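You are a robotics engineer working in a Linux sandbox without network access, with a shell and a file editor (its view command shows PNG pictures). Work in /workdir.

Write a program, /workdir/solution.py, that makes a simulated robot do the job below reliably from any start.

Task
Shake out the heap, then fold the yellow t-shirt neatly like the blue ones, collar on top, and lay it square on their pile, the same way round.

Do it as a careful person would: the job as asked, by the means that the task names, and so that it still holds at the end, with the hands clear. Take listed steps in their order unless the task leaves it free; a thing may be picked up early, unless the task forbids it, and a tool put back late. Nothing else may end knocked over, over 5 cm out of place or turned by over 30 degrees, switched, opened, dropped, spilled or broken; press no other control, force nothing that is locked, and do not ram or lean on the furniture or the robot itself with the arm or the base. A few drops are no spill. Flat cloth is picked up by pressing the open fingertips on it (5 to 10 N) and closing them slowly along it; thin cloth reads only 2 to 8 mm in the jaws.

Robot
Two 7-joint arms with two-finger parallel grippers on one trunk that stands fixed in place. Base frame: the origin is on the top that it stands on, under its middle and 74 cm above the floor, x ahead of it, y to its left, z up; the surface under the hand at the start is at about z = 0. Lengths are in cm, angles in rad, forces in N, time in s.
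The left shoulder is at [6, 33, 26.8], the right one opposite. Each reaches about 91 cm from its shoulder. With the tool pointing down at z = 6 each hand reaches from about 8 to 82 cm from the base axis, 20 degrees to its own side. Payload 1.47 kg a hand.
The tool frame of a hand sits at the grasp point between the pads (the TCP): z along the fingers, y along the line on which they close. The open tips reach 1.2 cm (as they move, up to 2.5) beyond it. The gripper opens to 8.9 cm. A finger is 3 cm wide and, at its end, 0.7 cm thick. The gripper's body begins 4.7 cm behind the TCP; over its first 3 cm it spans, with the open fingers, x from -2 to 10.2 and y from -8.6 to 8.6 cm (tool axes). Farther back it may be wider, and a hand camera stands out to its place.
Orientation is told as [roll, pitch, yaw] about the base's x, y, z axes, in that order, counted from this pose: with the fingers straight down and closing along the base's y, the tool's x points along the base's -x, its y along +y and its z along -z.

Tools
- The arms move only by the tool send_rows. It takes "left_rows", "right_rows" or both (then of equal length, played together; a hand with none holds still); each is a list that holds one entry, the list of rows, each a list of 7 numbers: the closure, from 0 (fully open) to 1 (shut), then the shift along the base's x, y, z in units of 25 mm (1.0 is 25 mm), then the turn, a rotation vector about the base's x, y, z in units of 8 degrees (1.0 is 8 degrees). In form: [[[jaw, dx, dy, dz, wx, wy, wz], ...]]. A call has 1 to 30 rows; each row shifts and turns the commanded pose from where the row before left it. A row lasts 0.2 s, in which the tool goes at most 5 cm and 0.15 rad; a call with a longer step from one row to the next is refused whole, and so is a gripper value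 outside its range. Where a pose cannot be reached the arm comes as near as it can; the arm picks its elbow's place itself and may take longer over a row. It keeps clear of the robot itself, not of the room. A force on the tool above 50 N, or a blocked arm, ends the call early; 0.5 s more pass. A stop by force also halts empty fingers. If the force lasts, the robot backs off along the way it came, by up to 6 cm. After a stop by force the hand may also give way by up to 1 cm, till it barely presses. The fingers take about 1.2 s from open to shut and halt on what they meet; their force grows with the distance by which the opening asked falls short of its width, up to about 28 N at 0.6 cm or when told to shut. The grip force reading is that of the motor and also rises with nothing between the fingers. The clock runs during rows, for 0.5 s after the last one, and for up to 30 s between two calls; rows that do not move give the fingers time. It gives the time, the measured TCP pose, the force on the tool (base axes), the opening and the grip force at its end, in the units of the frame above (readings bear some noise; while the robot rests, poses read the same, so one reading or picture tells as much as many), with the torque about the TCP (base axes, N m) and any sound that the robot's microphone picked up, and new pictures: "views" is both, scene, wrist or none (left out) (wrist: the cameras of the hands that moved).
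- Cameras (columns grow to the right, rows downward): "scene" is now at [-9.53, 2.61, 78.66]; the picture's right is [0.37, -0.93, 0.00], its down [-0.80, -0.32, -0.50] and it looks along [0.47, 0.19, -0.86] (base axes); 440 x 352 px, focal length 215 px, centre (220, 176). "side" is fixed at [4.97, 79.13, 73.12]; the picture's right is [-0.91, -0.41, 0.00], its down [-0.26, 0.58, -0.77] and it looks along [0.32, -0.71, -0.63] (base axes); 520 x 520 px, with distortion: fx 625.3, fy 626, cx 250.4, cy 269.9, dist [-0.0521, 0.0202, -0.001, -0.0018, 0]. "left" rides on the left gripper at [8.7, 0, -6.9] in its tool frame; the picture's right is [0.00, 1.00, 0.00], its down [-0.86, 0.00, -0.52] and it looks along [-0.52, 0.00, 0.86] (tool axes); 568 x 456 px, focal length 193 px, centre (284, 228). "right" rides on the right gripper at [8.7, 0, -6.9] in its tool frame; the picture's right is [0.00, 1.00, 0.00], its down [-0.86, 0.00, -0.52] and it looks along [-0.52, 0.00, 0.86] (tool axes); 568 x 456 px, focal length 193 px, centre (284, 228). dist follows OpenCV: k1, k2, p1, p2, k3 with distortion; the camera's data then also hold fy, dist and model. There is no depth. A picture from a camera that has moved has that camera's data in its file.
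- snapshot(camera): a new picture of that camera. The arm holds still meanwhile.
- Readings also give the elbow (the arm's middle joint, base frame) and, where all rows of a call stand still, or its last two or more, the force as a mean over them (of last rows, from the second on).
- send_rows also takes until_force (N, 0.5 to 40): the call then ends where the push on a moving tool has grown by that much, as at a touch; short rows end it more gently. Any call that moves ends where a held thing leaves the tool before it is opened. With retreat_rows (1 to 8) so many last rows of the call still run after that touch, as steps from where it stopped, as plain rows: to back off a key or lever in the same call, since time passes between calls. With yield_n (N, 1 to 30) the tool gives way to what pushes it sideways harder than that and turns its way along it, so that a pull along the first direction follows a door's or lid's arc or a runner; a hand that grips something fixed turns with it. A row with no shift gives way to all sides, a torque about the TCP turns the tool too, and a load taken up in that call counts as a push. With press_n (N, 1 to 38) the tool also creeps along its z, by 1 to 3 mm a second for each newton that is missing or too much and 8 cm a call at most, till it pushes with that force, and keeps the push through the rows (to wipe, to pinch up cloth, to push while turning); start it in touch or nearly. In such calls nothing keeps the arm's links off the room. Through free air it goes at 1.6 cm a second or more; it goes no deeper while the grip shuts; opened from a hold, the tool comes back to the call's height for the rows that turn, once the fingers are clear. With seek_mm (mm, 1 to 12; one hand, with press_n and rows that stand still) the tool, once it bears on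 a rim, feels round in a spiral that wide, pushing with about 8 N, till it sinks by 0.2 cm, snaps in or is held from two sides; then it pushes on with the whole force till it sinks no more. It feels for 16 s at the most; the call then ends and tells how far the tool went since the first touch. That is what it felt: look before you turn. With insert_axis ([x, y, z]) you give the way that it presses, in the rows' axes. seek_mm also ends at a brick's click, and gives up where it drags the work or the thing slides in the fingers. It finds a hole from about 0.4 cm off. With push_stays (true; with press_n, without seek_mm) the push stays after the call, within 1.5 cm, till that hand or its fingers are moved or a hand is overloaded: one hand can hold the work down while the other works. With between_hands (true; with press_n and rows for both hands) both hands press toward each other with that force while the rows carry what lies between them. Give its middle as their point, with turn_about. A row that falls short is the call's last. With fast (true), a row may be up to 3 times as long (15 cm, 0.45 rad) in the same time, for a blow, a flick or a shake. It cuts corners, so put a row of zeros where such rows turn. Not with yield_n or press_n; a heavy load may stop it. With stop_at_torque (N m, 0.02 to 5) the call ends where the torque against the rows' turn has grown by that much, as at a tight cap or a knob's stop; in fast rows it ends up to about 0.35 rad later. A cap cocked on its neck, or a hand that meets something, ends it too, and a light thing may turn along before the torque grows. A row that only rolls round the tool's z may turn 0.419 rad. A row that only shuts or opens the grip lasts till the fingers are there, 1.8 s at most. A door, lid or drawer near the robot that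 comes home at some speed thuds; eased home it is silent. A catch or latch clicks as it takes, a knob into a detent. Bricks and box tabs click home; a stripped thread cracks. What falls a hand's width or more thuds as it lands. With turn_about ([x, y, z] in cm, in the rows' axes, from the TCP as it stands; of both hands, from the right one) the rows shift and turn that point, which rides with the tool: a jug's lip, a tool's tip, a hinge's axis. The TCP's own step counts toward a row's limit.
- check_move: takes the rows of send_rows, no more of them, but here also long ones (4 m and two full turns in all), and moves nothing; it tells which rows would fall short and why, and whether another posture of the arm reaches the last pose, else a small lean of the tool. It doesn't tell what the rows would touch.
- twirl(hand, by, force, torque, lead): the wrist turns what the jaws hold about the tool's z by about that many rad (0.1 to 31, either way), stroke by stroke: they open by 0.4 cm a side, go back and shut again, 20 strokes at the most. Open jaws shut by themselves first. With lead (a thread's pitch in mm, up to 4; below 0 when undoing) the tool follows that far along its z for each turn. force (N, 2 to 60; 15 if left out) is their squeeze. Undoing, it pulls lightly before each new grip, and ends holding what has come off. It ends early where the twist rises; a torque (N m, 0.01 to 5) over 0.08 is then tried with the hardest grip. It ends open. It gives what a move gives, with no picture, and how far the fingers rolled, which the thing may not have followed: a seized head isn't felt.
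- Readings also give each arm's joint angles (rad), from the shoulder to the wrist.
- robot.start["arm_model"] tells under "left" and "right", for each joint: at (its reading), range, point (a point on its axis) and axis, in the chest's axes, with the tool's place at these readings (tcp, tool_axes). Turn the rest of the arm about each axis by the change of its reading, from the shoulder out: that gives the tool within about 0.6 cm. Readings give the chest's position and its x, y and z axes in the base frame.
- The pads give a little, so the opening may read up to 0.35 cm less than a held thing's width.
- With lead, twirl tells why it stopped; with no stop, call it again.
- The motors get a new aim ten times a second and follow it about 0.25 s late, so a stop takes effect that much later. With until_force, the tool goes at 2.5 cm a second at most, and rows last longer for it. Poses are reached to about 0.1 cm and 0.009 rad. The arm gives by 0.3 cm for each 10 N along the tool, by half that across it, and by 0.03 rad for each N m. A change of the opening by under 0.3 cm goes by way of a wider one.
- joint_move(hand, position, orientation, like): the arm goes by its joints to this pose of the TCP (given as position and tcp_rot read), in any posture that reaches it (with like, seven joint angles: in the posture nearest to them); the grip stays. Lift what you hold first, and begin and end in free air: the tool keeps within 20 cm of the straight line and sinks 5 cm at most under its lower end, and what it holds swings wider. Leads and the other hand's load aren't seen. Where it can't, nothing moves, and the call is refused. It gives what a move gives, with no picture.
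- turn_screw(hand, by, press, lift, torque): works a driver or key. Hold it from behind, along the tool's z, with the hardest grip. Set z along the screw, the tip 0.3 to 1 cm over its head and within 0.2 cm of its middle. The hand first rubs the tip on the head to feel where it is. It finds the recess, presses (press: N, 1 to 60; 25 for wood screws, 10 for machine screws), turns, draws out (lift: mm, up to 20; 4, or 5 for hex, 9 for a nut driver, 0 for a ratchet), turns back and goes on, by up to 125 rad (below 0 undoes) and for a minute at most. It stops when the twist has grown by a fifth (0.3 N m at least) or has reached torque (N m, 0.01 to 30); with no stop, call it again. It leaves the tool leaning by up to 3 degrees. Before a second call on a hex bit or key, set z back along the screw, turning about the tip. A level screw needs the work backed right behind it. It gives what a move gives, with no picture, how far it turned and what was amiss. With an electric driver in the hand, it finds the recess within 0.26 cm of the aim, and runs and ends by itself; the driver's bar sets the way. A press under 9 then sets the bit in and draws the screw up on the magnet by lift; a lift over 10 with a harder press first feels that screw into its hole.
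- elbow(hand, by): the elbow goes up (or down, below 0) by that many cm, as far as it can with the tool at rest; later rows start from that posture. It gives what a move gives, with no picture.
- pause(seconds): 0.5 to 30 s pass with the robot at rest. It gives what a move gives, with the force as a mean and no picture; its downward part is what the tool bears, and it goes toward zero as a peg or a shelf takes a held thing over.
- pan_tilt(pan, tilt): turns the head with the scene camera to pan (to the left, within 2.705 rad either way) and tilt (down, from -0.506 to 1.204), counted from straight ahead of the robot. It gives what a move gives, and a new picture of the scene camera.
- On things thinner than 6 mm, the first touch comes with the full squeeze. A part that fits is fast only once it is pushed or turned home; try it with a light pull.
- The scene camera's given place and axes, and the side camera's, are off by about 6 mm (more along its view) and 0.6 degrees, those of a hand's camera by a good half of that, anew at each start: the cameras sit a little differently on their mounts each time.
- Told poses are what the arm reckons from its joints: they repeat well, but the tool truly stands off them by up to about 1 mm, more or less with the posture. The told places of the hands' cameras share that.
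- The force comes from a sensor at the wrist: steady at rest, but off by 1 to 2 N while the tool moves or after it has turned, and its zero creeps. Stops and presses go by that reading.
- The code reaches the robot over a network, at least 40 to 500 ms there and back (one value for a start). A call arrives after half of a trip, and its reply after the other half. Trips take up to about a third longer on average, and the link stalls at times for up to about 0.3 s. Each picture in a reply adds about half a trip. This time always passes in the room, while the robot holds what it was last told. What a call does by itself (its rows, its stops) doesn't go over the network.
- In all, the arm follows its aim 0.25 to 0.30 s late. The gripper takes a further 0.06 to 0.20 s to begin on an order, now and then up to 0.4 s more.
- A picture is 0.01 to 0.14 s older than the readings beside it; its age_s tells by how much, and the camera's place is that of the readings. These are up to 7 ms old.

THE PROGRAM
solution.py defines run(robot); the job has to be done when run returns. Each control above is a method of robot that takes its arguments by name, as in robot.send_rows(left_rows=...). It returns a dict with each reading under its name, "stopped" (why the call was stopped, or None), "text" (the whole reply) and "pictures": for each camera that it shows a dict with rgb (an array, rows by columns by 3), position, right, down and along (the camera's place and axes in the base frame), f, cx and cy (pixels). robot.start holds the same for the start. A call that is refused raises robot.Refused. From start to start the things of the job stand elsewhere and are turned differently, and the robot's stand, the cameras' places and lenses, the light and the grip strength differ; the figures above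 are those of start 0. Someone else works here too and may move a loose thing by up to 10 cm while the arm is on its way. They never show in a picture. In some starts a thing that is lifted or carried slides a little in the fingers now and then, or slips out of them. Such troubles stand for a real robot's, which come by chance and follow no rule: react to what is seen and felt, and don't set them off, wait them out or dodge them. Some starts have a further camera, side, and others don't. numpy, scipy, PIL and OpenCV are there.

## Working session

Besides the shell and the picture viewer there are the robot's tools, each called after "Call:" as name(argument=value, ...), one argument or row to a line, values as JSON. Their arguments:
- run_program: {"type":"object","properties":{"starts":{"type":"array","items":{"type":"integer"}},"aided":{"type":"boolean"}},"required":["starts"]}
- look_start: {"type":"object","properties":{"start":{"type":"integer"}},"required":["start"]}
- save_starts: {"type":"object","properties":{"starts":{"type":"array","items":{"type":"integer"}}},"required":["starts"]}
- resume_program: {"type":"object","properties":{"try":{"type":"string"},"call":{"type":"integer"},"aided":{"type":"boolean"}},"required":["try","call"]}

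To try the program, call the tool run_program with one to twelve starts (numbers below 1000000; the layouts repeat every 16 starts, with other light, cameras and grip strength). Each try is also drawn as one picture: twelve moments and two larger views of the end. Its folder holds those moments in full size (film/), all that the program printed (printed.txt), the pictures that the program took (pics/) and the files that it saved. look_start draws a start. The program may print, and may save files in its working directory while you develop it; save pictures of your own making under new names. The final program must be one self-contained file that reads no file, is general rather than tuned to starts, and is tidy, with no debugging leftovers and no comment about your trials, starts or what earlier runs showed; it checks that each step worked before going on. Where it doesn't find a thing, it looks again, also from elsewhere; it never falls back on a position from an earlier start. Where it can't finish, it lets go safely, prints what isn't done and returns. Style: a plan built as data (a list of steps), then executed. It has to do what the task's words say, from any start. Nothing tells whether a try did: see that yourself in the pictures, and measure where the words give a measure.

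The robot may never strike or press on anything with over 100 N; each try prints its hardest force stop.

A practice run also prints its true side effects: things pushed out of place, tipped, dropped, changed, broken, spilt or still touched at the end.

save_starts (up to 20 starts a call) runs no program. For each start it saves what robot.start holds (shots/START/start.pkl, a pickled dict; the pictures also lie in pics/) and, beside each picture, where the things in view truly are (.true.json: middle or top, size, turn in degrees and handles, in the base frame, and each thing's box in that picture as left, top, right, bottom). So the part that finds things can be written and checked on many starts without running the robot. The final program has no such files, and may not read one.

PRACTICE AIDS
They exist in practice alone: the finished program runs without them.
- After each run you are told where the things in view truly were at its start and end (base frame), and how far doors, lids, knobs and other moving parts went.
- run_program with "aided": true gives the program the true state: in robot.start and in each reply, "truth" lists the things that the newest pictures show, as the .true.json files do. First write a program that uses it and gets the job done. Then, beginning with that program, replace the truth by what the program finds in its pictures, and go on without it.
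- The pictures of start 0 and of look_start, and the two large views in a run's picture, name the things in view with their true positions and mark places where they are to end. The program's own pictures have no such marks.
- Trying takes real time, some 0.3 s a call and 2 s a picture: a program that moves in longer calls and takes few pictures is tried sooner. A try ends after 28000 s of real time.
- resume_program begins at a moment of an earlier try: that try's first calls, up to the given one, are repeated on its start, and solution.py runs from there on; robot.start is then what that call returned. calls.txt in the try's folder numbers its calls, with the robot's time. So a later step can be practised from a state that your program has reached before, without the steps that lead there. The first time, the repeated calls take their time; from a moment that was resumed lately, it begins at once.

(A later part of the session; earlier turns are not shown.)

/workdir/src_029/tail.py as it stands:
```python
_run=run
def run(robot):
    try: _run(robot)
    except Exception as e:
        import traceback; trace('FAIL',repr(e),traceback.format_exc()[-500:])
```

```bash
cd /workdir && cat src/job.py
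```

```text
# ---------------------------------------------------------------- looking, pinching, spreading

Grip = namedtuple("Grip", "spot inward yaw")
PRESS = 9.0
LOOK_HEIGHTS = (42.0, 45.0, 48.0)
SEARCH = [(36, 15), (36, 50), (36, -15), (22, 80), (55, 15), (18, 5), (55, 60)]
AGAIN, ANEW = "the same step again", "from the heap"


class Job:
    """The robot and what it knows so far."""

    def __init__(self, robot):
        self.robot, self.arms = robot, Arms(robot)
        self.table = self.view = self.shirt = self.doubted = None
        self.holder, self.by_corner, self.hang = "right", True, None
        self.end_to_take, self.tried = None, []
        self.lays, self.refusals = 0, Counter()
        self.frame = self.framed = self.packet = None
        self.board = self.top_shirt = self.load = None
        self.pile_out = False

    def picture(self, hand):
        reply = self.robot.snapshot(camera=hand)
        trace_truth(reply)
        return View(reply["pictures"][hand])

    def parked(self, hand, beside):
        """A place where a hand is out of the other's way and sight."""
        y = max(beside[1] + 38.0, 50.0) if hand == "left" else min(beside[1] - 42.0, -18.0)
        return Pose([32.0, y, 38.0], SIDE[hand] * 0.7, 0.0)

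    def look(self, centre, height=42.0, nod=0.2, back=8.0, alone=False):
        """A view from above by the left hand; the right one goes aside unless it is to be left alone."""
        spot = between("left", [min(centre[0] - back, self.arms.wall - 14.0), centre[1]], 24.0, 54.0)
        goals = {"left": Pose(at(spot, height), wound("left", spot, 0.0), 0.0, nod)}
        self.arms.travel(goals if alone else {**goals, "right": self.parked("right", spot)})
        return self.picture("left")

    def see_shirt(self, centre, z=0.5):
        """Looks where the shirt should be, and elsewhere if it is not all in view there."""
        for centre in [centre, *SEARCH]:
            for height in LOOK_HEIGHTS:
                view = self.look(centre, height=height).at_height(z)
                shirt = view.shirt()
                if shirt is None:
                    break
                if view.shows_whole(shirt) or height == LOOK_HEIGHTS[-1]:
                    self.view, self.shirt = view, shirt
                    return shirt
                centre = shirt.centre
        raise Setback("the yellow shirt is not to be seen")

    def shows_front(self):
        return area(self.view.print_on(self.shirt)) > 15.0

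    def grip(self, hand, spot, inward, closing, later=(), **wishes):
        return Grip(spot, inward, self.arms.best_yaw(hand, spot, closing, later, **wishes))

    def still_there(self, hand, spot):
        """Whether the hovering hand sees the shirt's outline near a spot as it was seen before. A doubt is dropped
        where a fresh look from above has led to the same spot."""
        view = self.picture(hand)
        near = view.seen & self.view.seen & within(spot, 5.5)
        cloth = near & self.shirt.mask & (distance_to(self.view.yellow < 0.2) > 1.5)
        if not cloth.any() or (self.doubted is not None and np.linalg.norm(spot - self.doubted) < 2.0):
            self.doubted = None
            return True
        alike = view.yellow > np.median(view.yellow[cloth]) - 0.15
        gone, come = area(cloth & ~alike), area(near & alike & (distance_to(self.shirt.mask) > 2.0))
        trace("hover", hand, gone, come)
        self.doubted = spot if gone > 6.0 or come > 10.0 else None
        return self.doubted is None

    def pinch(self, grips, floor=0.0):
        """Presses the half open fingertips on the cloth and shuts them along it. The finger that is farther in stays
        on its spot, so that the other one scoops the edge and the rest of the shirt is not drawn along."""
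        arms = self.arms

        def opened(grip, z):
            closing = across(direction(grip.yaw))
            start = grip.spot - (1 - PINCH_JAW) * JAW_SPAN / 2 * (closing @ grip.inward) * closing
            return Pose(at(start, floor + z), grip.yaw, PINCH_JAW)

        def shut(hand, z):
            return arms.skimming(hand, Pose(at(grips[hand].spot - 0.2 * grips[hand].inward, floor + z), grips[hand].yaw, 1.0))

        arms.travel({h: opened(g, 13.0) for h, g in grips.items()}, height=floor + 13.0)
        hand = next(iter(grips))
        if not self.still_there(hand, grips[hand].spot):
            raise Setback("the shirt is no longer where it was seen", AGAIN)
        for _ in range(3):
            arms.follow([{h: opened(g, 2.2) for h, g in grips.items()}], touching=True)
            unloaded, depths = {h: arms.push_back(h) for h in grips}, dict.fromkeys(grips, 0.4)

            def pressing():
                return {h: arms.skimming(h, opened(g, -depths[h])) for h, g in grips.items()}

            for rows in (4, 1, 1, 1):
                arms.follow([{**pressing(), "rows": rows}], touching=True)
                lacking = {h: PRESS - (arms.push_back(h) - unloaded[h]) for h in grips}
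                depths = {h: depths[h] + 0.06 * lacking[h] for h in grips}
                if max(lacking.values()) < 4.0:
                    break
            arms.follow([pressing(), {**{h: shut(h, 0.25 - depths[h]) for h in grips}, "rows": 7},
                         {**{h: shut(h, 0.35 - depths[h]) for h in grips}, "rows": 3}], touching=True)
            grips = {h: g._replace(spot=g.spot + g.inward) for h, g in grips.items() if not arms.holds(h)}
            if not grips:
                return
            trace("missed", list(grips))
            arms.follow([arms.shifted(grips, [0.0, 0.0, 1.2], jaw=PINCH_JAW)], touching=True)
        raise Setback("the fingers did not catch the cloth", AGAIN)

    def carry(self, path, **options):
        """Follows a path with cloth in the hands that it moves, and makes sure that they still have it."""
        went_through = self.arms.follow(path, touching=True, **options)
        if not all(self.arms.holds(h) for h in HANDS if h in path[0]):
            raise Setback("the cloth slipped out of the fingers")
        return went_through

    def let_go(self, hands, jaw=0.55):
        self.arms.follow([self.arms.shifted(hands, jaw=jaw)], touching=True)
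        self.arms.follow([self.arms.shifted(hands, [0.0, 0.0, 9.0])])

    def put_down(self, hands):
        """Lowers whatever these hands hold, opens them and lifts them clear."""
        arms = self.arms
        for hand in hands:
            if arms.holds(hand) and arms.pose[hand].p[2] > 14.0:
                arms.follow([{hand: arms.pose[hand].but(p=at(arms.pose[hand].p, 14.0))}], touching=True)
        arms.follow([arms.shifted(hands, jaw=0.3)], touching=True)
        arms.follow([{h: pose.but(p=at(between(OTHER[h], pose.p[:2], 21.0, math.inf), max(pose.p[2], 18.0)))
                      for h, pose in arms.shifted(hands).items()}], touching=True)

    def stroke_out(self, ways, z, length=3.0):
        """Lets go while each hand moves on its way, so that the trailing finger turns down the edge that was in the jaws."""
        arms = self.arms
        path = [{h: arms.skimming(h, Pose(at(arms.pose[h].p[:2] + along * way, height), arms.pose[h].yaw, 0.72))
                 for h, way in ways.items()} for along, height in ((0.5, z + 0.3), (0.5 + length, z), (0.5 + length, z + 9.0))]
        arms.follow([{**path[0], "rows": 3}, {**path[1], "rows": 3}, path[2]], touching=True)

    def shake(self, hands, by):
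        here, there = self.arms.shifted(hands), self.arms.shifted(hands, np.array(by))
        self.carry([there, there, here, here] * 2, step=14.5, fast=True)

    def take_pair(self, tips, bite, end, angle):
        """Pinches two tips of the outline, closing along the line between them, for a spread that ends at a place and heading."""
        line = tips["left"] - tips["right"]
        turn, half = wrap(angle - heading(line)), np.linalg.norm(line) / 2 * direction(angle)
        grips = {}
        for hand, tip in tips.items():
            inward = -self.shirt.outward(tip)
            later = [(at(stop + SIDE[hand] * half, 5.0), turn) for stop in (end, np.array([self.table.wall - 48.0, end[1]]))]
            grips[hand] = self.grip(hand, tip + bite * inward, inward, heading(line), later)
        self.pinch(grips)

    def spread(self, start, end, drop, slack):
        """Lifts the shirt in both hands, draws it taut, shakes it and lays it down: the end that hangs lowest, by
        `drop`, touches the table below `start`, and the hands go on to `end`."""
        self.lays += 1
        way = unit(end - start)
        bar = Bar(self.arms)
        angle = heading(across(way) * np.sign(way[0]))
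        aloft = np.array([self.table.wall - 33.0, (start[1] + end[1]) / 2])
        path = bar.to(at((bar.middle[:2] + aloft) / 2, 28.0), width=min(max(bar.width - 1.0, 25.0), slack))
        self.carry(path + bar.to(at(aloft, drop + 7.0), angle))
        self.carry(bar.to(width=self.table.length + 12.0), step=0.4, until_force=1.5)
        bar = Bar(self.arms)
        trace("taut", bar.width)
        self.carry(bar.to(width=bar.width - 0.6))
        self.shake(HANDS, [9.0, 0.0, 0.0])
        left_over = max(drop + 1.0 - np.linalg.norm(end - start), 0.0)
        self.carry(bar.to(at(start, drop + 4.0)) + bar.to(at(start + 6.0 * way, drop - 3.0))
                   + bar.to(at(end - 3.0 * way, 4.0 + left_over)) + bar.to(at(end, 1.5 + left_over / 3)), step=4.0)

    def worst(self, check, flaws, leniency):
        """The worst of some flaws, each given as a share of what is allowed, or None if all pass. Each refusal widens
        the limits of that check a little."""
        worst = max(flaws, key=flaws.get)
        trace("JUDGE", check, self.refusals[check], {k[-22:]: round(float(v), 2) for k, v in flaws.items()})
        if flaws[worst] <= 1.0 + leniency * self.refusals[check]:
            return None
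        self.refusals[check] += 1
        return worst


# ---------------------------------------------------------------- the steps: finding things


def survey(job):
    """Finds the heap, the wall, the pile and whatever else lies on the table."""
    pictures = job.robot.start["pictures"]
    found = [View(pictures[name], 3.0, name in HANDS).shirt() for name in ("scene", *HANDS) if name in pictures]
    found = [shape for shape in found if shape]
    job.see_shirt(max(found, key=lambda shape: shape.area).centre if found else SEARCH[0])
    views, y = [job.view], job.shirt.centre[1]
    for x, aside in ((44.0, 0.0), (50.0, 20.0), (55.0, 35.0)):
        views.append(job.look([x, max(y, 5.0) + aside], height=44.0, back=0.0))
        wall = views[-1].far_edge()
        if wall:
            break
    else:
        raise Setback("the far edge of the table is not to be seen")
    job.arms.wall = wall
    glimpses = [shape.centre for shape in (view.at_height(PILE_TOP).blue_shirts() for view in views) if shape]
    see_pile(job, glimpses[0] if glimpses else np.array([20.0, y + 55.0]), 0.0)
    clutter = np.any([view.clutter() for view in views], axis=0)
    clutter &= ~np.any([patch for patch in patches(clutter, 0.0) if (patch & job.board.mask()).any()] + [job.board.mask()], axis=0)
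    folded = Box(job.top_shirt.centre, job.top_shirt.angle, job.top_shirt.length + 1.0, job.top_shirt.width + 1.0)
    job.table = Table(wall, clutter, job.board, folded)
    trace("table", wall, job.table.right_rim, job.table.lane, fmt(job.table.site), fmt(folded))
    keep("survey", views[0], [], None, [corners(job.table.site), corners(job.board)], extra=job.table.fixed)


def see_pile(job, centre, about):
    """Looks at the pile from above, and for it elsewhere if it is not where it should be."""
    for centre in [centre, *SEARCH[::-1]]:
        for _ in range(3):
            view = job.look(centre, height=44.0, nod=0.12, back=0.0)
            shirts = view.at_height(PILE_TOP).blue_shirts()
            if shirts is None:
                break
            found = find_pile(view, about)
            if found and np.linalg.norm(shirts.centre - centre) < 7.0:
                job.board, job.top_shirt = found
                trace("pile", fmt(job.board), fmt(job.top_shirt))
                keep("pile", view.at_height(PILE_TOP), [], shirts, [corners(b) for b in found])
                return
            centre = shirts.centre
    raise Setback("the pile is not to be seen")


# ---------------------------------------------------------------- the steps: from heap to flat

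NEAR_RIGHT, NEAR_LEFT, TRAIL = unit([-0.5, -1.0]), unit([-0.5, 1.0]), direction(-0.55)
MOST_LAYS = 7


def start_anew(job, reason, end=None):
    """The Setback that has the shirt taken up again. `end` points to a corner that is known to lie free, as the right
    hand would take it: a shirt that this hand holds by its left sleeve comes to lie on its front."""
    job.end_to_take, job.by_corner = end, end is not None
    return Setback(reason, make_room)


def pick_up(job):
    """One hand takes the loose end of the heap, or the corner that was chosen for it. With no loose end, it takes the
    top layer in the middle."""
    shirt, end = job.see_shirt(job.shirt.centre, 1.0), job.end_to_take
    tips, looseness, job.hang = shirt.outline, shirt.looseness(), job.table.length
    compact = end is None and looseness.max() < 2.8
    if compact:
        tips, looseness = shirt.points, -np.linalg.norm(shirt.points - shirt.centre, axis=1)
        job.by_corner, job.hang = False, 0.72 * job.table.length
    easy = {h: (abs(from_shoulder(h, tips) - 49.0) < 29.0) & (from_shoulder(OTHER[h], tips) > 17.0) for h in HANDS}
    failures = sum(np.linalg.norm(tips - spot, axis=1) < 3.0 for spot in job.tried)
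    barred = (read(job.table.room, tips) < 2.5) | ~(easy["left"] | easy["right"]) | (failures > 1)
    for hand in HANDS[::-1]:
        best = np.argmax((looseness if end is None else tips @ (end * [1, -SIDE[hand]])) - 100.0 * barred)
        if easy[hand][best]:
            break
    job.holder, job.lays, job.refusals["flat"] = hand, 0, 0
    tip, out = tips[best], np.zeros(2) if compact else shirt.outward(tips[best])
    keep("heap", job.view, [tip, tip - 2 * out], shirt)
    job.tried.append(tip)
    job.arms.travel({OTHER[hand]: job.parked(OTHER[hand], max(tip, hanging_place(job), key=lambda xy: -SIDE[hand] * xy[1]))})
    job.pinch({hand: job.grip(hand, tip - 2.0 * out, -out, heading(out) + math.pi / 2, strictness=0.5)})


def hanging_place(job):
    return np.array([job.table.wall - 36.0, min(job.table.right_rim + 26.0, 32.0)])


def shake_out(job):
    """The shirt is held up till it hangs free, and shaken."""
    hand, arms, spot = job.holder, job.arms, hanging_place(job)
    now = arms.pose[hand]
    yaws = [wound(hand, spot, heading(TRAIL) + turn) for turn in (0.0, math.pi)]
    yaw = min(yaws, key=lambda yaw: abs(yaw - now.yaw) + 10 * (abs(yaw - bearing(hand, spot)) > ROLL_RANGE))
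    lifted = now.but(p=at(between(OTHER[hand], now.p[:2], 22.0, math.inf), max(now.p[2] + 2.0, 12.0)))
    job.carry([{hand: lifted}, {hand: Pose(at(spot, job.table.length + 10.0), yaw, 1.0)}])
    job.shake([hand], [0.0, 0.0, -8.0])
    arms.raise_elbow(hand)
    job.tried = []


def trail(job, *stops):
    """Draws the hanging shirt along, through (distance, height) stops."""
    pose = job.arms.pose[job.holder]
    job.carry([{job.holder: pose.but(p=at(hanging_place(job) + along * TRAIL, z))} for along, z in stops], step=4.0)


def trail_out(job):
    """The shirt is lowered so that its lowest corner lies out on the table. Unless the right hand has it by a corner
    already, it is let go, and taken up again by this one."""
    trail(job, (-2.0, job.hang + 6.0), (4.0, job.hang - 1.0), (27.0, job.hang - 25.0))
    if job.holder == "right" and job.by_corner:
        return None
    job.put_down([job.holder])
    job.end_to_take, job.by_corner = -TRAIL, True
    return pick_up


def see_lowest(job):
    """The corner at the end of the trailing shirt, or None if it is too near to the hand that holds the shirt."""
    for aside in (8.0, 2.0):
        view = job.look(hanging_place(job) + aside * LEFT, height=38.0, alone=True).at_height(1.0)
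        if view.shirt():
            job.view, job.shirt = view, view.shirt()
            tip = job.shirt.extreme(-TRAIL)
            return tip if np.linalg.norm(tip - job.arms.pose["right"].p[:2]) > 23.0 else None
    raise Setback("the trailing shirt is not to be seen")


def take_lowest(job):
    """The left hand takes the corner that hung lowest."""
    arms, table, tip = job.arms, job.table, see_lowest(job)
    if tip is None:
        trail(job, (33.0, table.length - 37.0))
        tip = see_lowest(job)
    if tip is None:
        job.by_corner, job.hang = False, 0.65 * table.length
        raise Setback("the shirt hangs too short for both hands")
    out = unit(job.shirt.outward(tip) - TRAIL)
    keep("line", job.view, [tip, tip - 2 * out], job.shirt)
    later = [(at([table.wall - 44.0, table.lane + table.length / 2], 5.0), wrap(math.pi / 2 - heading(-TRAIL)))]
    job.pinch({"left": job.grip("left", tip - 2.0 * job.shirt.outward(tip), -out, heading(out) + math.pi / 2, later, strictness=0.5)})
    high, line = arms.pose["right"].p, arms.pose["left"].p - arms.pose["right"].p
    level = high[:2] + unit(line[:2]) * (np.linalg.norm(line) - 1.0)
    job.carry([{"left": arms.pose["left"].but(p=at(between("left", level, 20.0, EASY_REACH - 3.0), high[2] - 2.0))}])


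def lay_corner_to_corner(job):
    """Held by two opposite corners, the shirt lies down as a triangle, with its collar edge free."""
    end, job.lays = np.array([job.table.wall - 44.0, job.table.lane]), 0
    job.spread(end + 33.0 * direction(-0.12), end, 0.66 * job.table.length, 0.92 * job.table.length)
    job.let_go(HANDS)
    job.see_shirt(end + [14.0, 0.0])
    keep("diag", job.view, [], job.shirt)
    if hem_corners(job):
        job.lays += 1
        return lay_by_hem


def sleeve_tips(job):
    """The tips of the sleeves, by the hand that takes each. The collar is on the triangle's far side after the first
    lay, and toward the robot after any other."""
    shirt, body = job.shirt, job.table.body
    collar = Box([shirt.extreme(-AHEAD)[0] + 2.0, shirt.centre[1]], 0.0, 0.0, body)
    if job.lays <= 1:
        collar, misfit = shirt.collar(body)
        trace("collar", fmt(collar), round(misfit, 2), shirt.area)
        if misfit > 0.45 or collar.axis[0] > 0.3:
            raise start_anew(job, "the collar does not lie free", AHEAD)
    along, aside = collar.local(shirt.outline)
    barred = (np.hypot(along, aside) > 0.88 * body) | (read(job.table.room, shirt.outline) < 2.2)
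    right, left = sorted((shirt.outline[np.argmax(side * aside - 0.27 * along - 100.0 * barred)] for side in (1, -1)), key=lambda tip: tip[1])
    if left[1] - right[1] < 10.0 or max(from_shoulder("left", left), from_shoulder("right", right)) > EASY_REACH + 2.0:
        raise start_anew(job, "the sleeves cannot both be taken", AHEAD)
    return {"left": left, "right": right}


def lay_by_sleeves(job):
    """Held by both sleeves and laid toward the robot, the shirt has its hem open on the far side."""
    if job.lays >= MOST_LAYS:
        raise start_anew(job, "the shirt will not lie open", NEAR_RIGHT)
    table = job.table
    job.see_shirt(job.shirt.centre)
    tips = sleeve_tips(job)
    keep("sleeves", job.view, list(tips.values()), job.shirt)
    y = min(table.lane, table.right_rim + 25.0)
    end = np.array([V["sleeve_end"], y])
    job.take_pair(tips, V["sleeve_bite"], end, math.pi / 2)
    job.spread(np.array([table.wall - 12.0, y]), end, table.length - V["sleeve_drop"], 0.85 * table.length)
    job.let_go(HANDS)


def hem_corners(job):
    """The two far corners, if the shirt ends there as squarely and as wide as its hem does."""
    shirt, body = job.shirt, job.table.body
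    tips = {h: shirt.extreme(direction(SIDE[h] * 0.7)) for h in HANDS}
    line = tips["left"] - tips["right"]
    hem = Box((tips["left"] + tips["right"]) / 2, heading(line) - math.pi / 2, body, np.linalg.norm(line))
    beyond = hem.local(MAP_XY)[0]
    cloth, square = shirt.mask & (beyond > -body / 2), hem.mask() & (beyond < 0.0)
    likeness = area(cloth & square) / area(cloth | square)
    trace("hem", round(hem.width, 1), round(likeness, 2), round(shirt.area), round(hem.angle, 2))
    fits = 0.75 * body < hem.width < 1.1 * body and likeness > 0.8 and abs(hem.angle) < 0.45
    return tips if fits and shirt.area > 0.75 * body ** 2 else None


def lay_by_hem(job):
    """Held by the hem and laid away from the robot, the shirt lies flat on its front."""
    site = job.table.site
    if job.lays > MOST_LAYS:
        raise start_anew(job, "the shirt will not lie smooth", NEAR_RIGHT)
    job.see_shirt([site.centre[0] - 2.0, job.shirt.centre[1]])
    tips = hem_corners(job)
    keep("open", job.view, list((tips or {}).values()), job.shirt)
    if job.shirt.area < 0.7 * job.table.body ** 2:
        raise start_anew(job, "the shirt lies bunched", AHEAD)
    if tips is None:
        raise Setback("the hem does not lie open", lay_by_sleeves)
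    end = site.place(site.length / 2 - 2.0)
    job.take_pair(tips, V["hem_bite"], end, site.angle + math.pi / 2)
    job.spread(site.place(1.5 - site.length / 2), end, site.length - 4.5, job.table.body)
    job.stroke_out({h: unit(SIDE[h] * across(site.axis) + V["hem_way"] * site.axis) for h in HANDS}, V["hem_z"])


def check_flat(job):
    """The shirt has to lie back up and smooth, collar toward the robot, with its sleeves, sides and corners out."""
    site = job.table.site
    shirt = job.see_shirt(site.centre)
    frame = frame_of(shirt, site.angle)
    job.frame, job.framed = frame, shirt
    trace("flat", fmt(frame), "site", fmt(site), round(shirt.area))
    keep("flat", job.view, [], shirt, [corners(frame)])
    if job.shows_front():
        raise start_anew(job, "the shirt lies with its front up", NEAR_LEFT)
    (along, aside), half, sides = frame.local(shirt.outline), frame.width / 2, (1, -1)
    corner = min((along + side * aside).max() for side in sides)
    waist = min(shirt.edge(frame, along=u, side=side, band=0.4) for u in np.linspace(0.0, 0.43, 8) * frame.length for side in sides)
    sleeve = min((side * aside)[along < 0.0].max() for side in sides)
    lower_body = Box(frame.place(0.2 * frame.length - 1.0), frame.angle, 0.6 * frame.length - 2.0, site.width + 4.0)
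    of_cloth = {"a corner of the hem is turned in": (frame.length / 2 + half - corner) / 1.85,
                "a side is drawn in": (half - waist) / 0.95,
                "a sleeve is turned in": (half + 5.1 - sleeve) / 3.0,
                "the shirt lies narrow": (site.width - frame.width) / 2.5,
                "the shirt is creased": job.view.creases(shirt, lower_body.mask()) / 16.0}
    of_lay = {"the shirt lies short": (site.length - frame.length) / 2.2,
              "the shirt lies out of place": max(np.linalg.norm(frame.centre - site.centre) / 3.5, abs(frame.angle - site.angle) / 0.14)}
    flaw = job.worst("flat", {**of_cloth, **of_lay}, 0.2)
    if flaw:
        raise Setback(flaw, lay_by_sleeves if max(of_cloth.values()) > 1.0 else lay_by_hem)


def frame_of(shirt, about):
    """The Box of the flat shirt's body, from the tips of the collar to the hem."""
    frame = Box.around(shirt.outline, about)
    frame = Box(frame.centre, about, frame.length, frame.width)
    for _ in range(4):
        along, aside = frame.local(shirt.outline)
        tips = [np.argmin(along + 100.0 * (abs(side * aside - 6.0) > 4.5)) for side in (1, -1)]
        collar = along[tips].mean()
        hem = np.mean([shirt.edge(frame, aside=offset) for offset in (-6.0, -3.0, 0.0, 3.0, 6.0)])
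        stations = collar + np.linspace(0.55, 0.92, 10) * (hem - collar)
        edges = {side: np.array([shirt.edge(frame, along=u, side=side, band=0.5) for u in stations]) for side in (1, -1)}
        middles = (edges[1] - edges[-1]) / 2
        slope, offset = np.polyfit([*stations, *[collar] * 6], [*middles, *[aside[tips].mean()] * 6], 1)
        middle = (collar + hem) / 2
        frame = Box(frame.place(middle, offset + slope * middle), frame.angle + slope, hem - collar,
                    float(np.median(edges[1] + edges[-1])))
    return frame
```

```bash
cd /workdir && cat src/pics.py src/dev.py src/tail.py tools/dev.sh; cat /tmp/drag.py
```

```text
# ---------------------------------------------------------------- pictures

CELL = 0.25
X_TOP, Y_LEFT, MAP_SHAPE = 85.0, 130.0, (420, 760)
BOARD_TOP, PILE_TOP, FOLDED_HEIGHT = 0.9, 4.8, 2.0
NECKLINE = [(0.043, 0.0), (0.04, 0.04), (0.033, 0.08), (0.018, 0.12), (0.0, 0.153), (0.018, 0.18), (0.038, 0.21),
            (0.062, 0.26), (0.08, 0.3), (0.1, 0.35), (0.12, 0.4)]


def cells_to_xy(cells):
    """(column, row) of the table map to base x, y."""
    cells = np.asarray(cells, float)
    return np.stack([X_TOP - CELL * cells[..., 1], Y_LEFT - CELL * cells[..., 0]], -1)


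MAP_XY = cells_to_xy(np.stack(np.meshgrid(np.arange(MAP_SHAPE[1]), np.arange(MAP_SHAPE[0])), -1))
MAP_X, MAP_Y = MAP_XY[..., 0], MAP_XY[..., 1]


def read(layer, xy):
    """The values of a map at base points."""
    xy = np.asarray(xy, float)
    rows = np.clip(np.rint((X_TOP - xy[..., 0]) / CELL), 0, MAP_SHAPE[0] - 1).astype(int)
    columns = np.clip(np.rint((Y_LEFT - xy[..., 1]) / CELL), 0, MAP_SHAPE[1] - 1).astype(int)
    return layer[rows, columns]


def distance_to(mask):
    return cv2.distanceTransform((~mask).astype(np.uint8), cv2.DIST_L2, 5) * CELL


def area(mask):
    return float(mask.sum()) * CELL ** 2


def within(xy, radius):
    return np.hypot(MAP_X - xy[0], MAP_Y - xy[1]) < radius


def morph(mask, operation, radius):
    size = 2 * int(round(radius / CELL)) + 1
    disc = cv2.getStructuringElement(cv2.MORPH_ELLIPSE, (size, size))
    return cv2.morphologyEx(mask.astype(np.uint8), operation, disc) > 0


def patches(mask, least_area):
    """The connected patches of a mask that are at least so large, the largest first."""
    count, labels, stats, _ = cv2.connectedComponentsWithStats(mask.astype(np.uint8))
    areas = stats[:, cv2.CC_STAT_AREA] * CELL ** 2
    return [labels == i for i in sorted(range(1, count), key=lambda i: -areas[i]) if areas[i] >= least_area]


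def largest(mask, least_area):
    """The largest patch of a mask with its holes filled, as a Shape, or None."""
    found = patches(morph(morph(mask, cv2.MORPH_CLOSE, 0.5), cv2.MORPH_OPEN, 0.25), least_area)
    return Shape(ndimage.binary_fill_holes(found[0])) if found else None


class Box:
    """A rectangle on the table, whose length runs along its axis."""

    def __init__(self, centre, angle, length, width):
        self.centre, self.angle, self.length, self.width = np.asarray(centre, float), angle, length, width
        self.axis = direction(angle)

    @classmethod
    def around(cls, points, about):
        """The smallest rectangle round some points, with its axis nearest to a heading."""
        centre, _, degrees = cv2.minAreaRect(np.asarray(points, np.float32))
        angle = about + wrap(4 * (math.radians(degrees) - about)) / 4
        along, aside = cls(centre, angle, 0, 0).local(points)
        return cls(centre, angle, np.ptp(along), np.ptp(aside))

    def place(self, along, aside=0.0):
        return self.centre + np.multiply.outer(along, self.axis) + np.multiply.outer(aside, across(self.axis))

    def local(self, xy):
        away = np.asarray(xy) - self.centre
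        return away @ self.axis, away @ across(self.axis)

    def mask(self, margin=0.0):
        along, aside = self.local(MAP_XY)
        return (abs(along) < self.length / 2 + margin) & (abs(aside) < self.width / 2 + margin)

    def seen_from(self, frame):
        """This box in the coordinates of another."""
        return Box(frame.local(self.centre), self.angle - frame.angle, self.length, self.width)

    def carried_by(self, frame):
        """The reverse of seen_from."""
        return Box(frame.place(*self.centre), self.angle + frame.angle, self.length, self.width)


class Shape:
    """A patch on the table map."""

    def __init__(self, mask):
        self.mask = mask
        self.points = MAP_XY[mask]
        self.area = area(mask)
        self.centre = self.points.mean(0)
        contours, _ = cv2.findContours(mask.astype(np.uint8), cv2.RETR_EXTERNAL, cv2.CHAIN_APPROX_NONE)
        self.outline = cells_to_xy(max(contours, key=len)[:, 0])

    def extreme(self, way):
        return self.outline[np.argmax(self.outline @ way)]

    def outward(self, tip, radius=5.0):
        near = self.points[np.linalg.norm(self.points - tip, axis=1) < radius]
        return unit(tip - near.mean(0))

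    def edge(self, frame, along=None, aside=None, side=1, band=1.2):
        """In a frame: how far out the outline lies to one side at a station, or toward one end at a distance aside."""
        u, w = frame.local(self.outline)
        fixed, where, free = (u, along, w) if aside is None else (w, aside, u)
        near = abs(fixed - where) < max(band, abs(fixed - where).min() + CELL)
        return float((side * free[near]).max())

    def follow(self, frame, later):
        """Where a frame that is fixed to this shape has gone in a later sight of it, whose outline is partly the same."""
        off = distance_to(later.mask & ~morph(later.mask, cv2.MORPH_ERODE, CELL))
        offsets = np.stack(frame.local(self.outline[::6]), -1)
        for span, tolerance in ((12.0, 1.6), (1.5, 0.8), (0.4, 0.6)):
            dx, dy, turn = grid(*[np.linspace(-span, span, 17)] * 2, np.linspace(-span, span, 13) / 35)
            centres, angles = frame.centre + np.stack([dx, dy], -1), frame.angle + turn
            misses = np.minimum(read(off, places(centres, angles, offsets)) / tolerance, 1.0).mean(1)
            best = np.argmin(misses + 0.004 * np.hypot(dx, dy) + 0.1 * abs(turn))
            frame = Box(centres[best], angles[best], frame.length, frame.width)
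        return frame

    def collar(self, size):
        """Where the outline fits a collar between two sloping shoulders: a Box whose axis points into the shirt, and
        the misfit in cm. `size` is the width of the shirt's body."""
        outside = distance_to(self.mask) - distance_to(~self.mask)
        half = size * np.array(NECKLINE)
        offsets = np.concatenate([half, half[1:] * [1, -1]])
        points = self.outline[::2]
        chords = np.roll(points, 10, axis=0) - np.roll(points, -10, axis=0)
        index, turn = grid(np.arange(len(points)), np.linspace(-0.2, 0.2, 9))
        angles = np.arctan2(-chords[index, 0], chords[index, 1]) + turn
        centres = points[index] - half[0, 0] * direction(angles).T
        gaps = read(outside, places(centres, angles, offsets))
        weights = np.where(abs(offsets[:, 1]) < 0.22 * size, 1.0, 0.3)
        misfits = abs(gaps - np.median(gaps, axis=1, keepdims=True)) @ weights / weights.sum()
        best = np.argmin(misfits)
        return Box(centres[best], angles[best], 0.0, size), misfits[best]

    def looseness(self):
        """How far each point of the outline sticks out from the bulk."""
        bulk = morph(self.mask, cv2.MORPH_OPEN, 4.5)
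        return read(distance_to(bulk if bulk.any() else within(self.centre, 1.0)), self.outline)


class View:
    """A picture laid onto a level plane as a map of the table, with its colours measured against the wood's."""

    def __init__(self, picture, z=0.5, on_hand=True):
        self.picture, self.on_hand = picture, on_hand
        away = np.dstack([MAP_XY, np.full(MAP_SHAPE, z)]) - np.asarray(picture["position"])
        depth = np.maximum(away @ np.asarray(picture["along"]), 1e-3)
        right, down = away @ np.asarray(picture["right"]) / depth, away @ np.asarray(picture["down"]) / depth
        u = (picture["cx"] + picture["f"] * right - 0.5).astype(np.float32)
        v = (picture["cy"] + picture["f"] * down - 0.5).astype(np.float32)
        rgb = np.asarray(picture["rgb"], np.float32)
        self.seen = (u >= 0) & (u <= rgb.shape[1] - 1) & (v >= 0) & (v <= rgb.shape[0] - 1)
        if on_hand:
            self.seen &= (down < 0.14) | ((abs(right) < 0.34) & (down < 0.6))
        self.rgb = cv2.remap(rgb, u, v, cv2.INTER_LINEAR, borderMode=cv2.BORDER_REPLICATE)
        r, g, b = np.moveaxis(np.log(cv2.GaussianBlur(self.rgb, (0, 0), 0.8) + 8), 2, 0)
        self.table = self.seen & (MAP_X > 5) & (MAP_X < 65)
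        self.yellow, self.blue, self.red, self.light = (
            layer - (np.median(layer[self.table]) if self.table.any() else 0.0)
            for layer in ((g - b) - 0.7 * (r - g), b - r, r - g, g))

    def at_height(self, z):
        return View(self.picture, z, self.on_hand)

    def shirt(self):
        """The yellow shirt with the print on it, or None. Glare pales the cloth, so it is judged by its surroundings."""
        clipped = np.clip((self.rgb[..., 0] - 235) / 15, 0, 1) * (self.yellow > 0.02) * (self.blue < 0.3)
        yellow = self.seen * (self.yellow + 0.5 * clipped * np.maximum(-self.red, 0.0))
        peak = cv2.dilate(cv2.GaussianBlur(yellow, (0, 0), 2.0), np.ones((13, 13)))
        cloth = largest((peak > 0.13) & (yellow > np.minimum(0.45 * peak, 0.2)), 40.0)
        return cloth and largest(cloth.mask | self.print_on(cloth), 0.0)

    def print_on(self, shirt):
        """What is in sight of the white print on the shirt's front."""
        inside = morph(morph(shirt.mask, cv2.MORPH_CLOSE, 4.0), cv2.MORPH_ERODE, 0.5)
        return inside & (self.blue > 0.15) & (self.light > np.median(self.light[shirt.mask]))

    def creases(self, shirt, region):
        """The area of the shadows that creases cast in a region of the shirt."""
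        cloth = morph(shirt.mask, cv2.MORPH_ERODE, 0.5) & (distance_to(self.print_on(shirt)) > 1.0)
        broad, fine = (cv2.GaussianBlur(self.light * cloth, (0, 0), blur)
                       / np.maximum(cv2.GaussianBlur(np.float32(cloth), (0, 0), blur), 1e-3) for blur in (8.0, 1.6))
        return area((broad - fine > 0.035) & region & cloth & morph(shirt.mask, cv2.MORPH_ERODE, 1.0))

    def blue_level(self):
        """How blue the bluest broad patch is."""
        return float(cv2.blur(np.where(self.seen, self.blue, 0.0), (33, 33)).max())

    def blue_shirts(self):
        """The blue cloth, told from the greyer board under it."""
        level = self.blue_level()
        if level < 0.5:
            return None
        return largest(morph(self.seen & (self.blue > 0.84 * level), cv2.MORPH_OPEN, 0.5), 250.0)

    def shows_whole(self, shape):
        return read(distance_to(~self.seen), shape.outline).min() > 1.0

    def far_edge(self):
        """Where the table ends ahead, or None if that is not in view."""
        step = cv2.Sobel(self.light - self.blue, cv2.CV_32F, 0, 1, ksize=5)
        usable = morph(self.seen, cv2.MORPH_ERODE, 0.75) & (MAP_X > 50)
        scores = [np.median(row[ok]) if ok.sum() > 120 else 0.0 for row, ok in zip(step, usable)]
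        return float(MAP_X[np.argmax(scores), 0]) if max(scores) > 8.0 else None

    def clutter(self):
        """Whatever is neither bare wood nor the yellow shirt."""
        def odd(layer):
            around = cv2.medianBlur(np.clip(128 + 100 * layer, 0, 255).astype(np.uint8), 21)
            return layer - (around - 128.0) / 100
        things = (odd(self.blue) > 0.1) | (odd(self.red) > 0.08) | (self.blue > 0.32)
        shirt = self.shirt()
        if shirt:
            things &= distance_to(shirt.mask) > 2.5
        return np.any([np.zeros(MAP_SHAPE, bool), *patches(things & self.seen & (MAP_X > 17), 2.0)], axis=0)


def find_pile(view, about):
    """The board and the top blue shirt as Boxes whose axes point to the collar end; None if they are not in view."""
    top = view.at_height(PILE_TOP)
    shirts = top.blue_shirts()
    if shirts is None or not top.shows_whole(shirts):
        return None
    box = Box.around(shirts.outline, about)
    creases = morph(shirts.mask, cv2.MORPH_ERODE, 1.5) * np.clip(cv2.GaussianBlur(top.light, (0, 0), 4) - top.light - 0.02, 0, None)
    angle = max(box.angle + np.arange(4) * math.pi / 2,
                key=lambda a: creases[Box(box.centre + 6.0 * direction(a), a, 7.0, 12.0).mask()].sum())
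    return find_board(view, shirts, PILE_TOP, angle), Box.around(shirts.outline, angle)


def find_board(view, load, load_height, about):
    """The Box of the board under a load: what shows of it beside the load, and the load's own footprint."""
    low = view.at_height(BOARD_TOP)
    eye = np.asarray(view.picture["position"])
    shrink = (eye[2] - load_height) / (eye[2] - BOARD_TOP)
    hidden = read(load.mask, eye[:2] + (MAP_XY - eye[:2]) * shrink)
    bare = low.seen & (low.blue > 0.28) & ~morph(hidden, cv2.MORPH_DILATE, 0.25) & (distance_to(load.mask) < 5.0)
    bare &= ~within(SHOULDER["left"], COLUMN_RADIUS)
    beside = morph(hidden | load.mask, cv2.MORPH_DILATE, 0.75)
    parts = [MAP_XY[patch] for patch in patches(morph(bare, cv2.MORPH_OPEN, 0.25), 1.0) if (patch & beside).any()]
    return Box.around(np.concatenate([load.outline, *parts]), about)


import time as _time, pickle as _pickle, os as _os
_T0=_time.time(); _LOG=open('log.txt','w'); _N=[0]; _TRUTH=[None]; _K=[0]
def trace(*a):
    print(*a,file=_LOG); _LOG.flush()
def fmt(b): return f'<{b.centre[0]:.1f} {b.centre[1]:.1f} {math.degrees(b.angle):.1f}deg {b.length:.1f}x{b.width:.1f}>'
_f=lambda v:' '.join(f'{x:.1f}' for x in v)
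LIMIT=3000
def trace_reply(r):
    _N[0]+=1
    if _time.time()-_T0>LIMIT: raise TimeoutError('dev limit')
    trace(f"  #{_N[0]} r{_time.time()-_T0:.0f} t{r['time_s']}",r['stopped'] or '',*[f"{h[0].upper()}[{_f(r[h+'_position'])}] F[{_f(r[h+'_contact_force'])}] o{r[h+'_opening']} j {r[h+'_joint angles'][0]:.1f} {r[h+'_joint angles'][1]:.1f} {r[h+'_joint angles'][6]:.1f} ez{r[h+'_elbow'][2]:.0f}" for h in('left','right')])
def trace_truth(r):
    _N[0]+=1; _TRUTH[0]=r.get('truth')
    for t in r.get('truth') or []:
        if t['name']=='yellow t-shirt': trace('       T',*['['+_f(c)+']' for c in t['own_corners']],'n['+_f(t['neck'])+']',t['lies_open'],t['top_z'])
        if t['name'] in('pile board','folded blue t-shirt'): trace('       B',t['name'][:4],_f(t['centre']),t['yaw']+90)
def xy_to_cells(xy):
    xy=np.asarray(xy,float); return np.stack([(Y_LEFT-xy[...,1])/CELL,(X_TOP-xy[...,0])/CELL],-1)
def corners(b): return [b.place(i*b.length/2,j*b.width/2) for i,j in((1,1),(1,-1),(-1,-1),(-1,1))]
def keep(tag,view,marks=(),shape=None,lines=(),extra=None):
    _K[0]+=1
    im=np.clip(view.rgb[...,::-1],0,255).astype(np.uint8); im[~view.seen]//=3
    if extra is not None: im[extra]=(255,0,255)
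    im=cv2.resize(im,None,fx=2,fy=2,interpolation=cv2.INTER_CUBIC)
    px=lambda p:np.rint(xy_to_cells(np.asarray(p)[...,:2])*2+0.5).astype(np.int32)
    if shape is not None: im[tuple(px(shape.outline[::3])[:,::-1].T)]=(255,0,255)
    for l in lines: cv2.polylines(im,[px(l)],True,(255,255,0),1)
    for m in marks: cv2.drawMarker(im,tuple(map(int,px(m))),(0,0,255),0,11,2)
    if shape is not None:
        a=px(shape.centre); w,h=(160,160) if tag in('pile','load','packet') else (250,240)
        im=np.pad(im,((300,300),(300,300),(0,0)))[a[1]+300-h:a[1]+300+h,a[0]+300-w:a[0]+300+w]
    cv2.imwrite(f'v{_K[0]:03d}_{tag}.jpg',im)
    _pickle.dump((view.picture,_TRUTH[0]),open(f'v{_K[0]:03d}_{tag}.pkl','wb'))
def remarks(r): return ' | '.join(l for l in r['text'].split('\n') if ': [' not in l and not l.startswith(('left_','right_','time','chest')))[:260]
def profile(job):
    f=job.frame
    return ' | '.join(' '.join(f'{job.shirt.edge(f,along=(s-0.5)*f.length,side=sd,band=0.4):.1f}' for s in np.arange(0.1,0.96,0.105)) for sd in(1,-1))
def _plain(x):
    if isinstance(x,Box): return ('Box',[float(v) for v in x.centre],float(x.angle),float(x.length),float(x.width))
    if isinstance(x,Bar): return ('Bar',[float(v) for v in x.middle],float(x.angle),float(x.width))
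    if isinstance(x,np.ndarray): return ('arr',x.tolist())
    return x
def _unplain(x):
    if isinstance(x,tuple) and x[0]=='Box': return Box(*x[1:])
    if isinstance(x,tuple) and x[0]=='Bar': b=Bar.__new__(Bar); b.middle,b.angle,b.width=np.array(x[1]),x[2],x[3]; return b
    if isinstance(x,tuple) and x[0]=='arr': return np.array(x[1])
    return x
def checkpoint(job,index,name):
    if name==V.get('stop'): raise TimeoutError('dev stop')
    trace(f'STEP {name} @{_N[0]} r{_time.time()-_T0:.0f}')
    if job.table is None: return
    t=job.table
    s={'name':name,'job':{k:_plain(v) for k,v in vars(job).items() if k not in('robot','arms','table','view','shirt','framed')},'centre':job.shirt.centre.tolist() if job.shirt else [40,15],
       'table':(t.wall,np.packbits(t.clutter).tobytes(),_plain(t.home),_plain(t.folded)),'V':V.get('id'),'at':job.arms.reply['left_position']+job.arms.reply['right_position']}
    _pickle.dump(s,open(f'state{_N[0]:03d}.pkl','wb'))
STATES=None
V={}
VARIANTS=[{}]
BY_START={}
KNOWN={}
def resume(job,index):
    r=job.robot.start
    vid=int(round(sum(r['right_position'][:2])*100+r['pictures'].get('right',{'f':0})['f']*100))
    vid=KNOWN.get(vid,vid)
    if STATES and r.get('time_s',0)>0 or STATES and 'time_s' not in r:
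        import zlib,base64
        states=_pickle.loads(zlib.decompress(base64.b64decode(STATES)))
        here=np.array(list(r['left_position'])+list(r['right_position']))
        s=min(states,key=lambda s:np.abs(np.array(s['at'])-here).sum())
        for k,v in s['job'].items(): setattr(job,k,_unplain(v))
        w,c,h,f=s['table']; job.arms.wall=w; job.arms.adopt('left',job.arms.pose['left'].jaw)
        job.table=Table(w,np.unpackbits(np.frombuffer(c,np.uint8)).reshape(MAP_SHAPE)>0,_unplain(h),_unplain(f))
        job.shirt=Shape(within(s['centre'],5)); _N[0]=s['call']; vid=s.get('variant',0)
        if job.frame is not None: job.framed=job.see_shirt(job.frame.centre)
        index=[p.name for p in PLAN].index(s.get('step') or s['name'])
    V.update(DEFAULT); V.update(BY_START.get(vid) or VARIANTS[vid%len(VARIANTS)]); V['id']=vid; trace('VARIANT',V,_time.strftime('%H:%M:%S'))
    return index
_run=run
_worst=Job.worst
def _forced(job,check,flaws,leniency):
    r=_worst(job,check,flaws,leniency)
    if V.get('force') and any(V['force'] in k for k in flaws):
        V['force']=None; trace('FORCED'); return 'forced'
    return r
Job.worst=_forced
def run(robot):
    try: _run(robot)
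    except Exception as e:
        import traceback; trace('FAIL',repr(e),traceback.format_exc()[-500:])
#!/bin/bash
cd /workdir; tools/build.sh src/head.py src/arms.py src/pics.py src/table.py src/job.py src/fold.py src/plan.py src/dev.py src/known.py src/var.py "$@" src/tail.py
import glob,re,math,numpy as np
for f in sorted(glob.glob('runs/0[23][0-9]_start*/log.txt')):
    L=open(f).read().split('\n')
    idx=[i for i,l in enumerate(L) if l.startswith('STEP lay it on the pile')]
    if not idx: continue
    i=idx[-1]
    def blues(ls):
        out={}
        for l in ls:
            m=re.match(r' +B fold (\S+) (\S+) (\S+) (\S+)',l)
            if m: out['top' if float(m[3])>3 else 'low']=np.array([float(m[1]),float(m[2]),float(m[4])])
        return out
    before=blues(L[i-12:i])
    j=next((k for k in range(i,len(L)) if L[k].startswith('STEP see that it lies sq') or L[k].startswith('STEP put')),None)
    if j is None: continue
    k=next((k for k in range(j,len(L)) if L[k].startswith('push ')),len(L))
    after=blues(L[j:k]); end=blues(L[-14:])
    gap=[l for l in L[i:j] if l.startswith('gap')]
    rows=[re.findall(r'[LR]\[(\S+) (\S+) (\S+)\] F\[(\S+) (\S+) (\S+)\] o(\S+)',l) for l in L[i:j] if l.startswith('  #')]
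    held=[r for r in rows if float(r[0][6])<1.5]
    pk=[l for l in L[i:j] if l.startswith('packet')]; lo=[l for l in L[j:k] if l.startswith('loaded')]
    s=f[5:-8].replace('_start','/')+' '+(gap[0][:8] if gap else '')
    for n in('top','low'):
        if n in before and n in after: s+=f' {n} {np.round(after[n]-before[n],1)}'
    if 'top' in before and 'low' in before: s+=f" pre-off {np.round(before['top']-before['low'],1)[:2]}"
    if held: s+=f" o {held[-1][0][6]} {held[-1][1][6]}"
    if lo: s+=' '+lo[0].split('>')[0].split('deg')[1]
    print(s)
```

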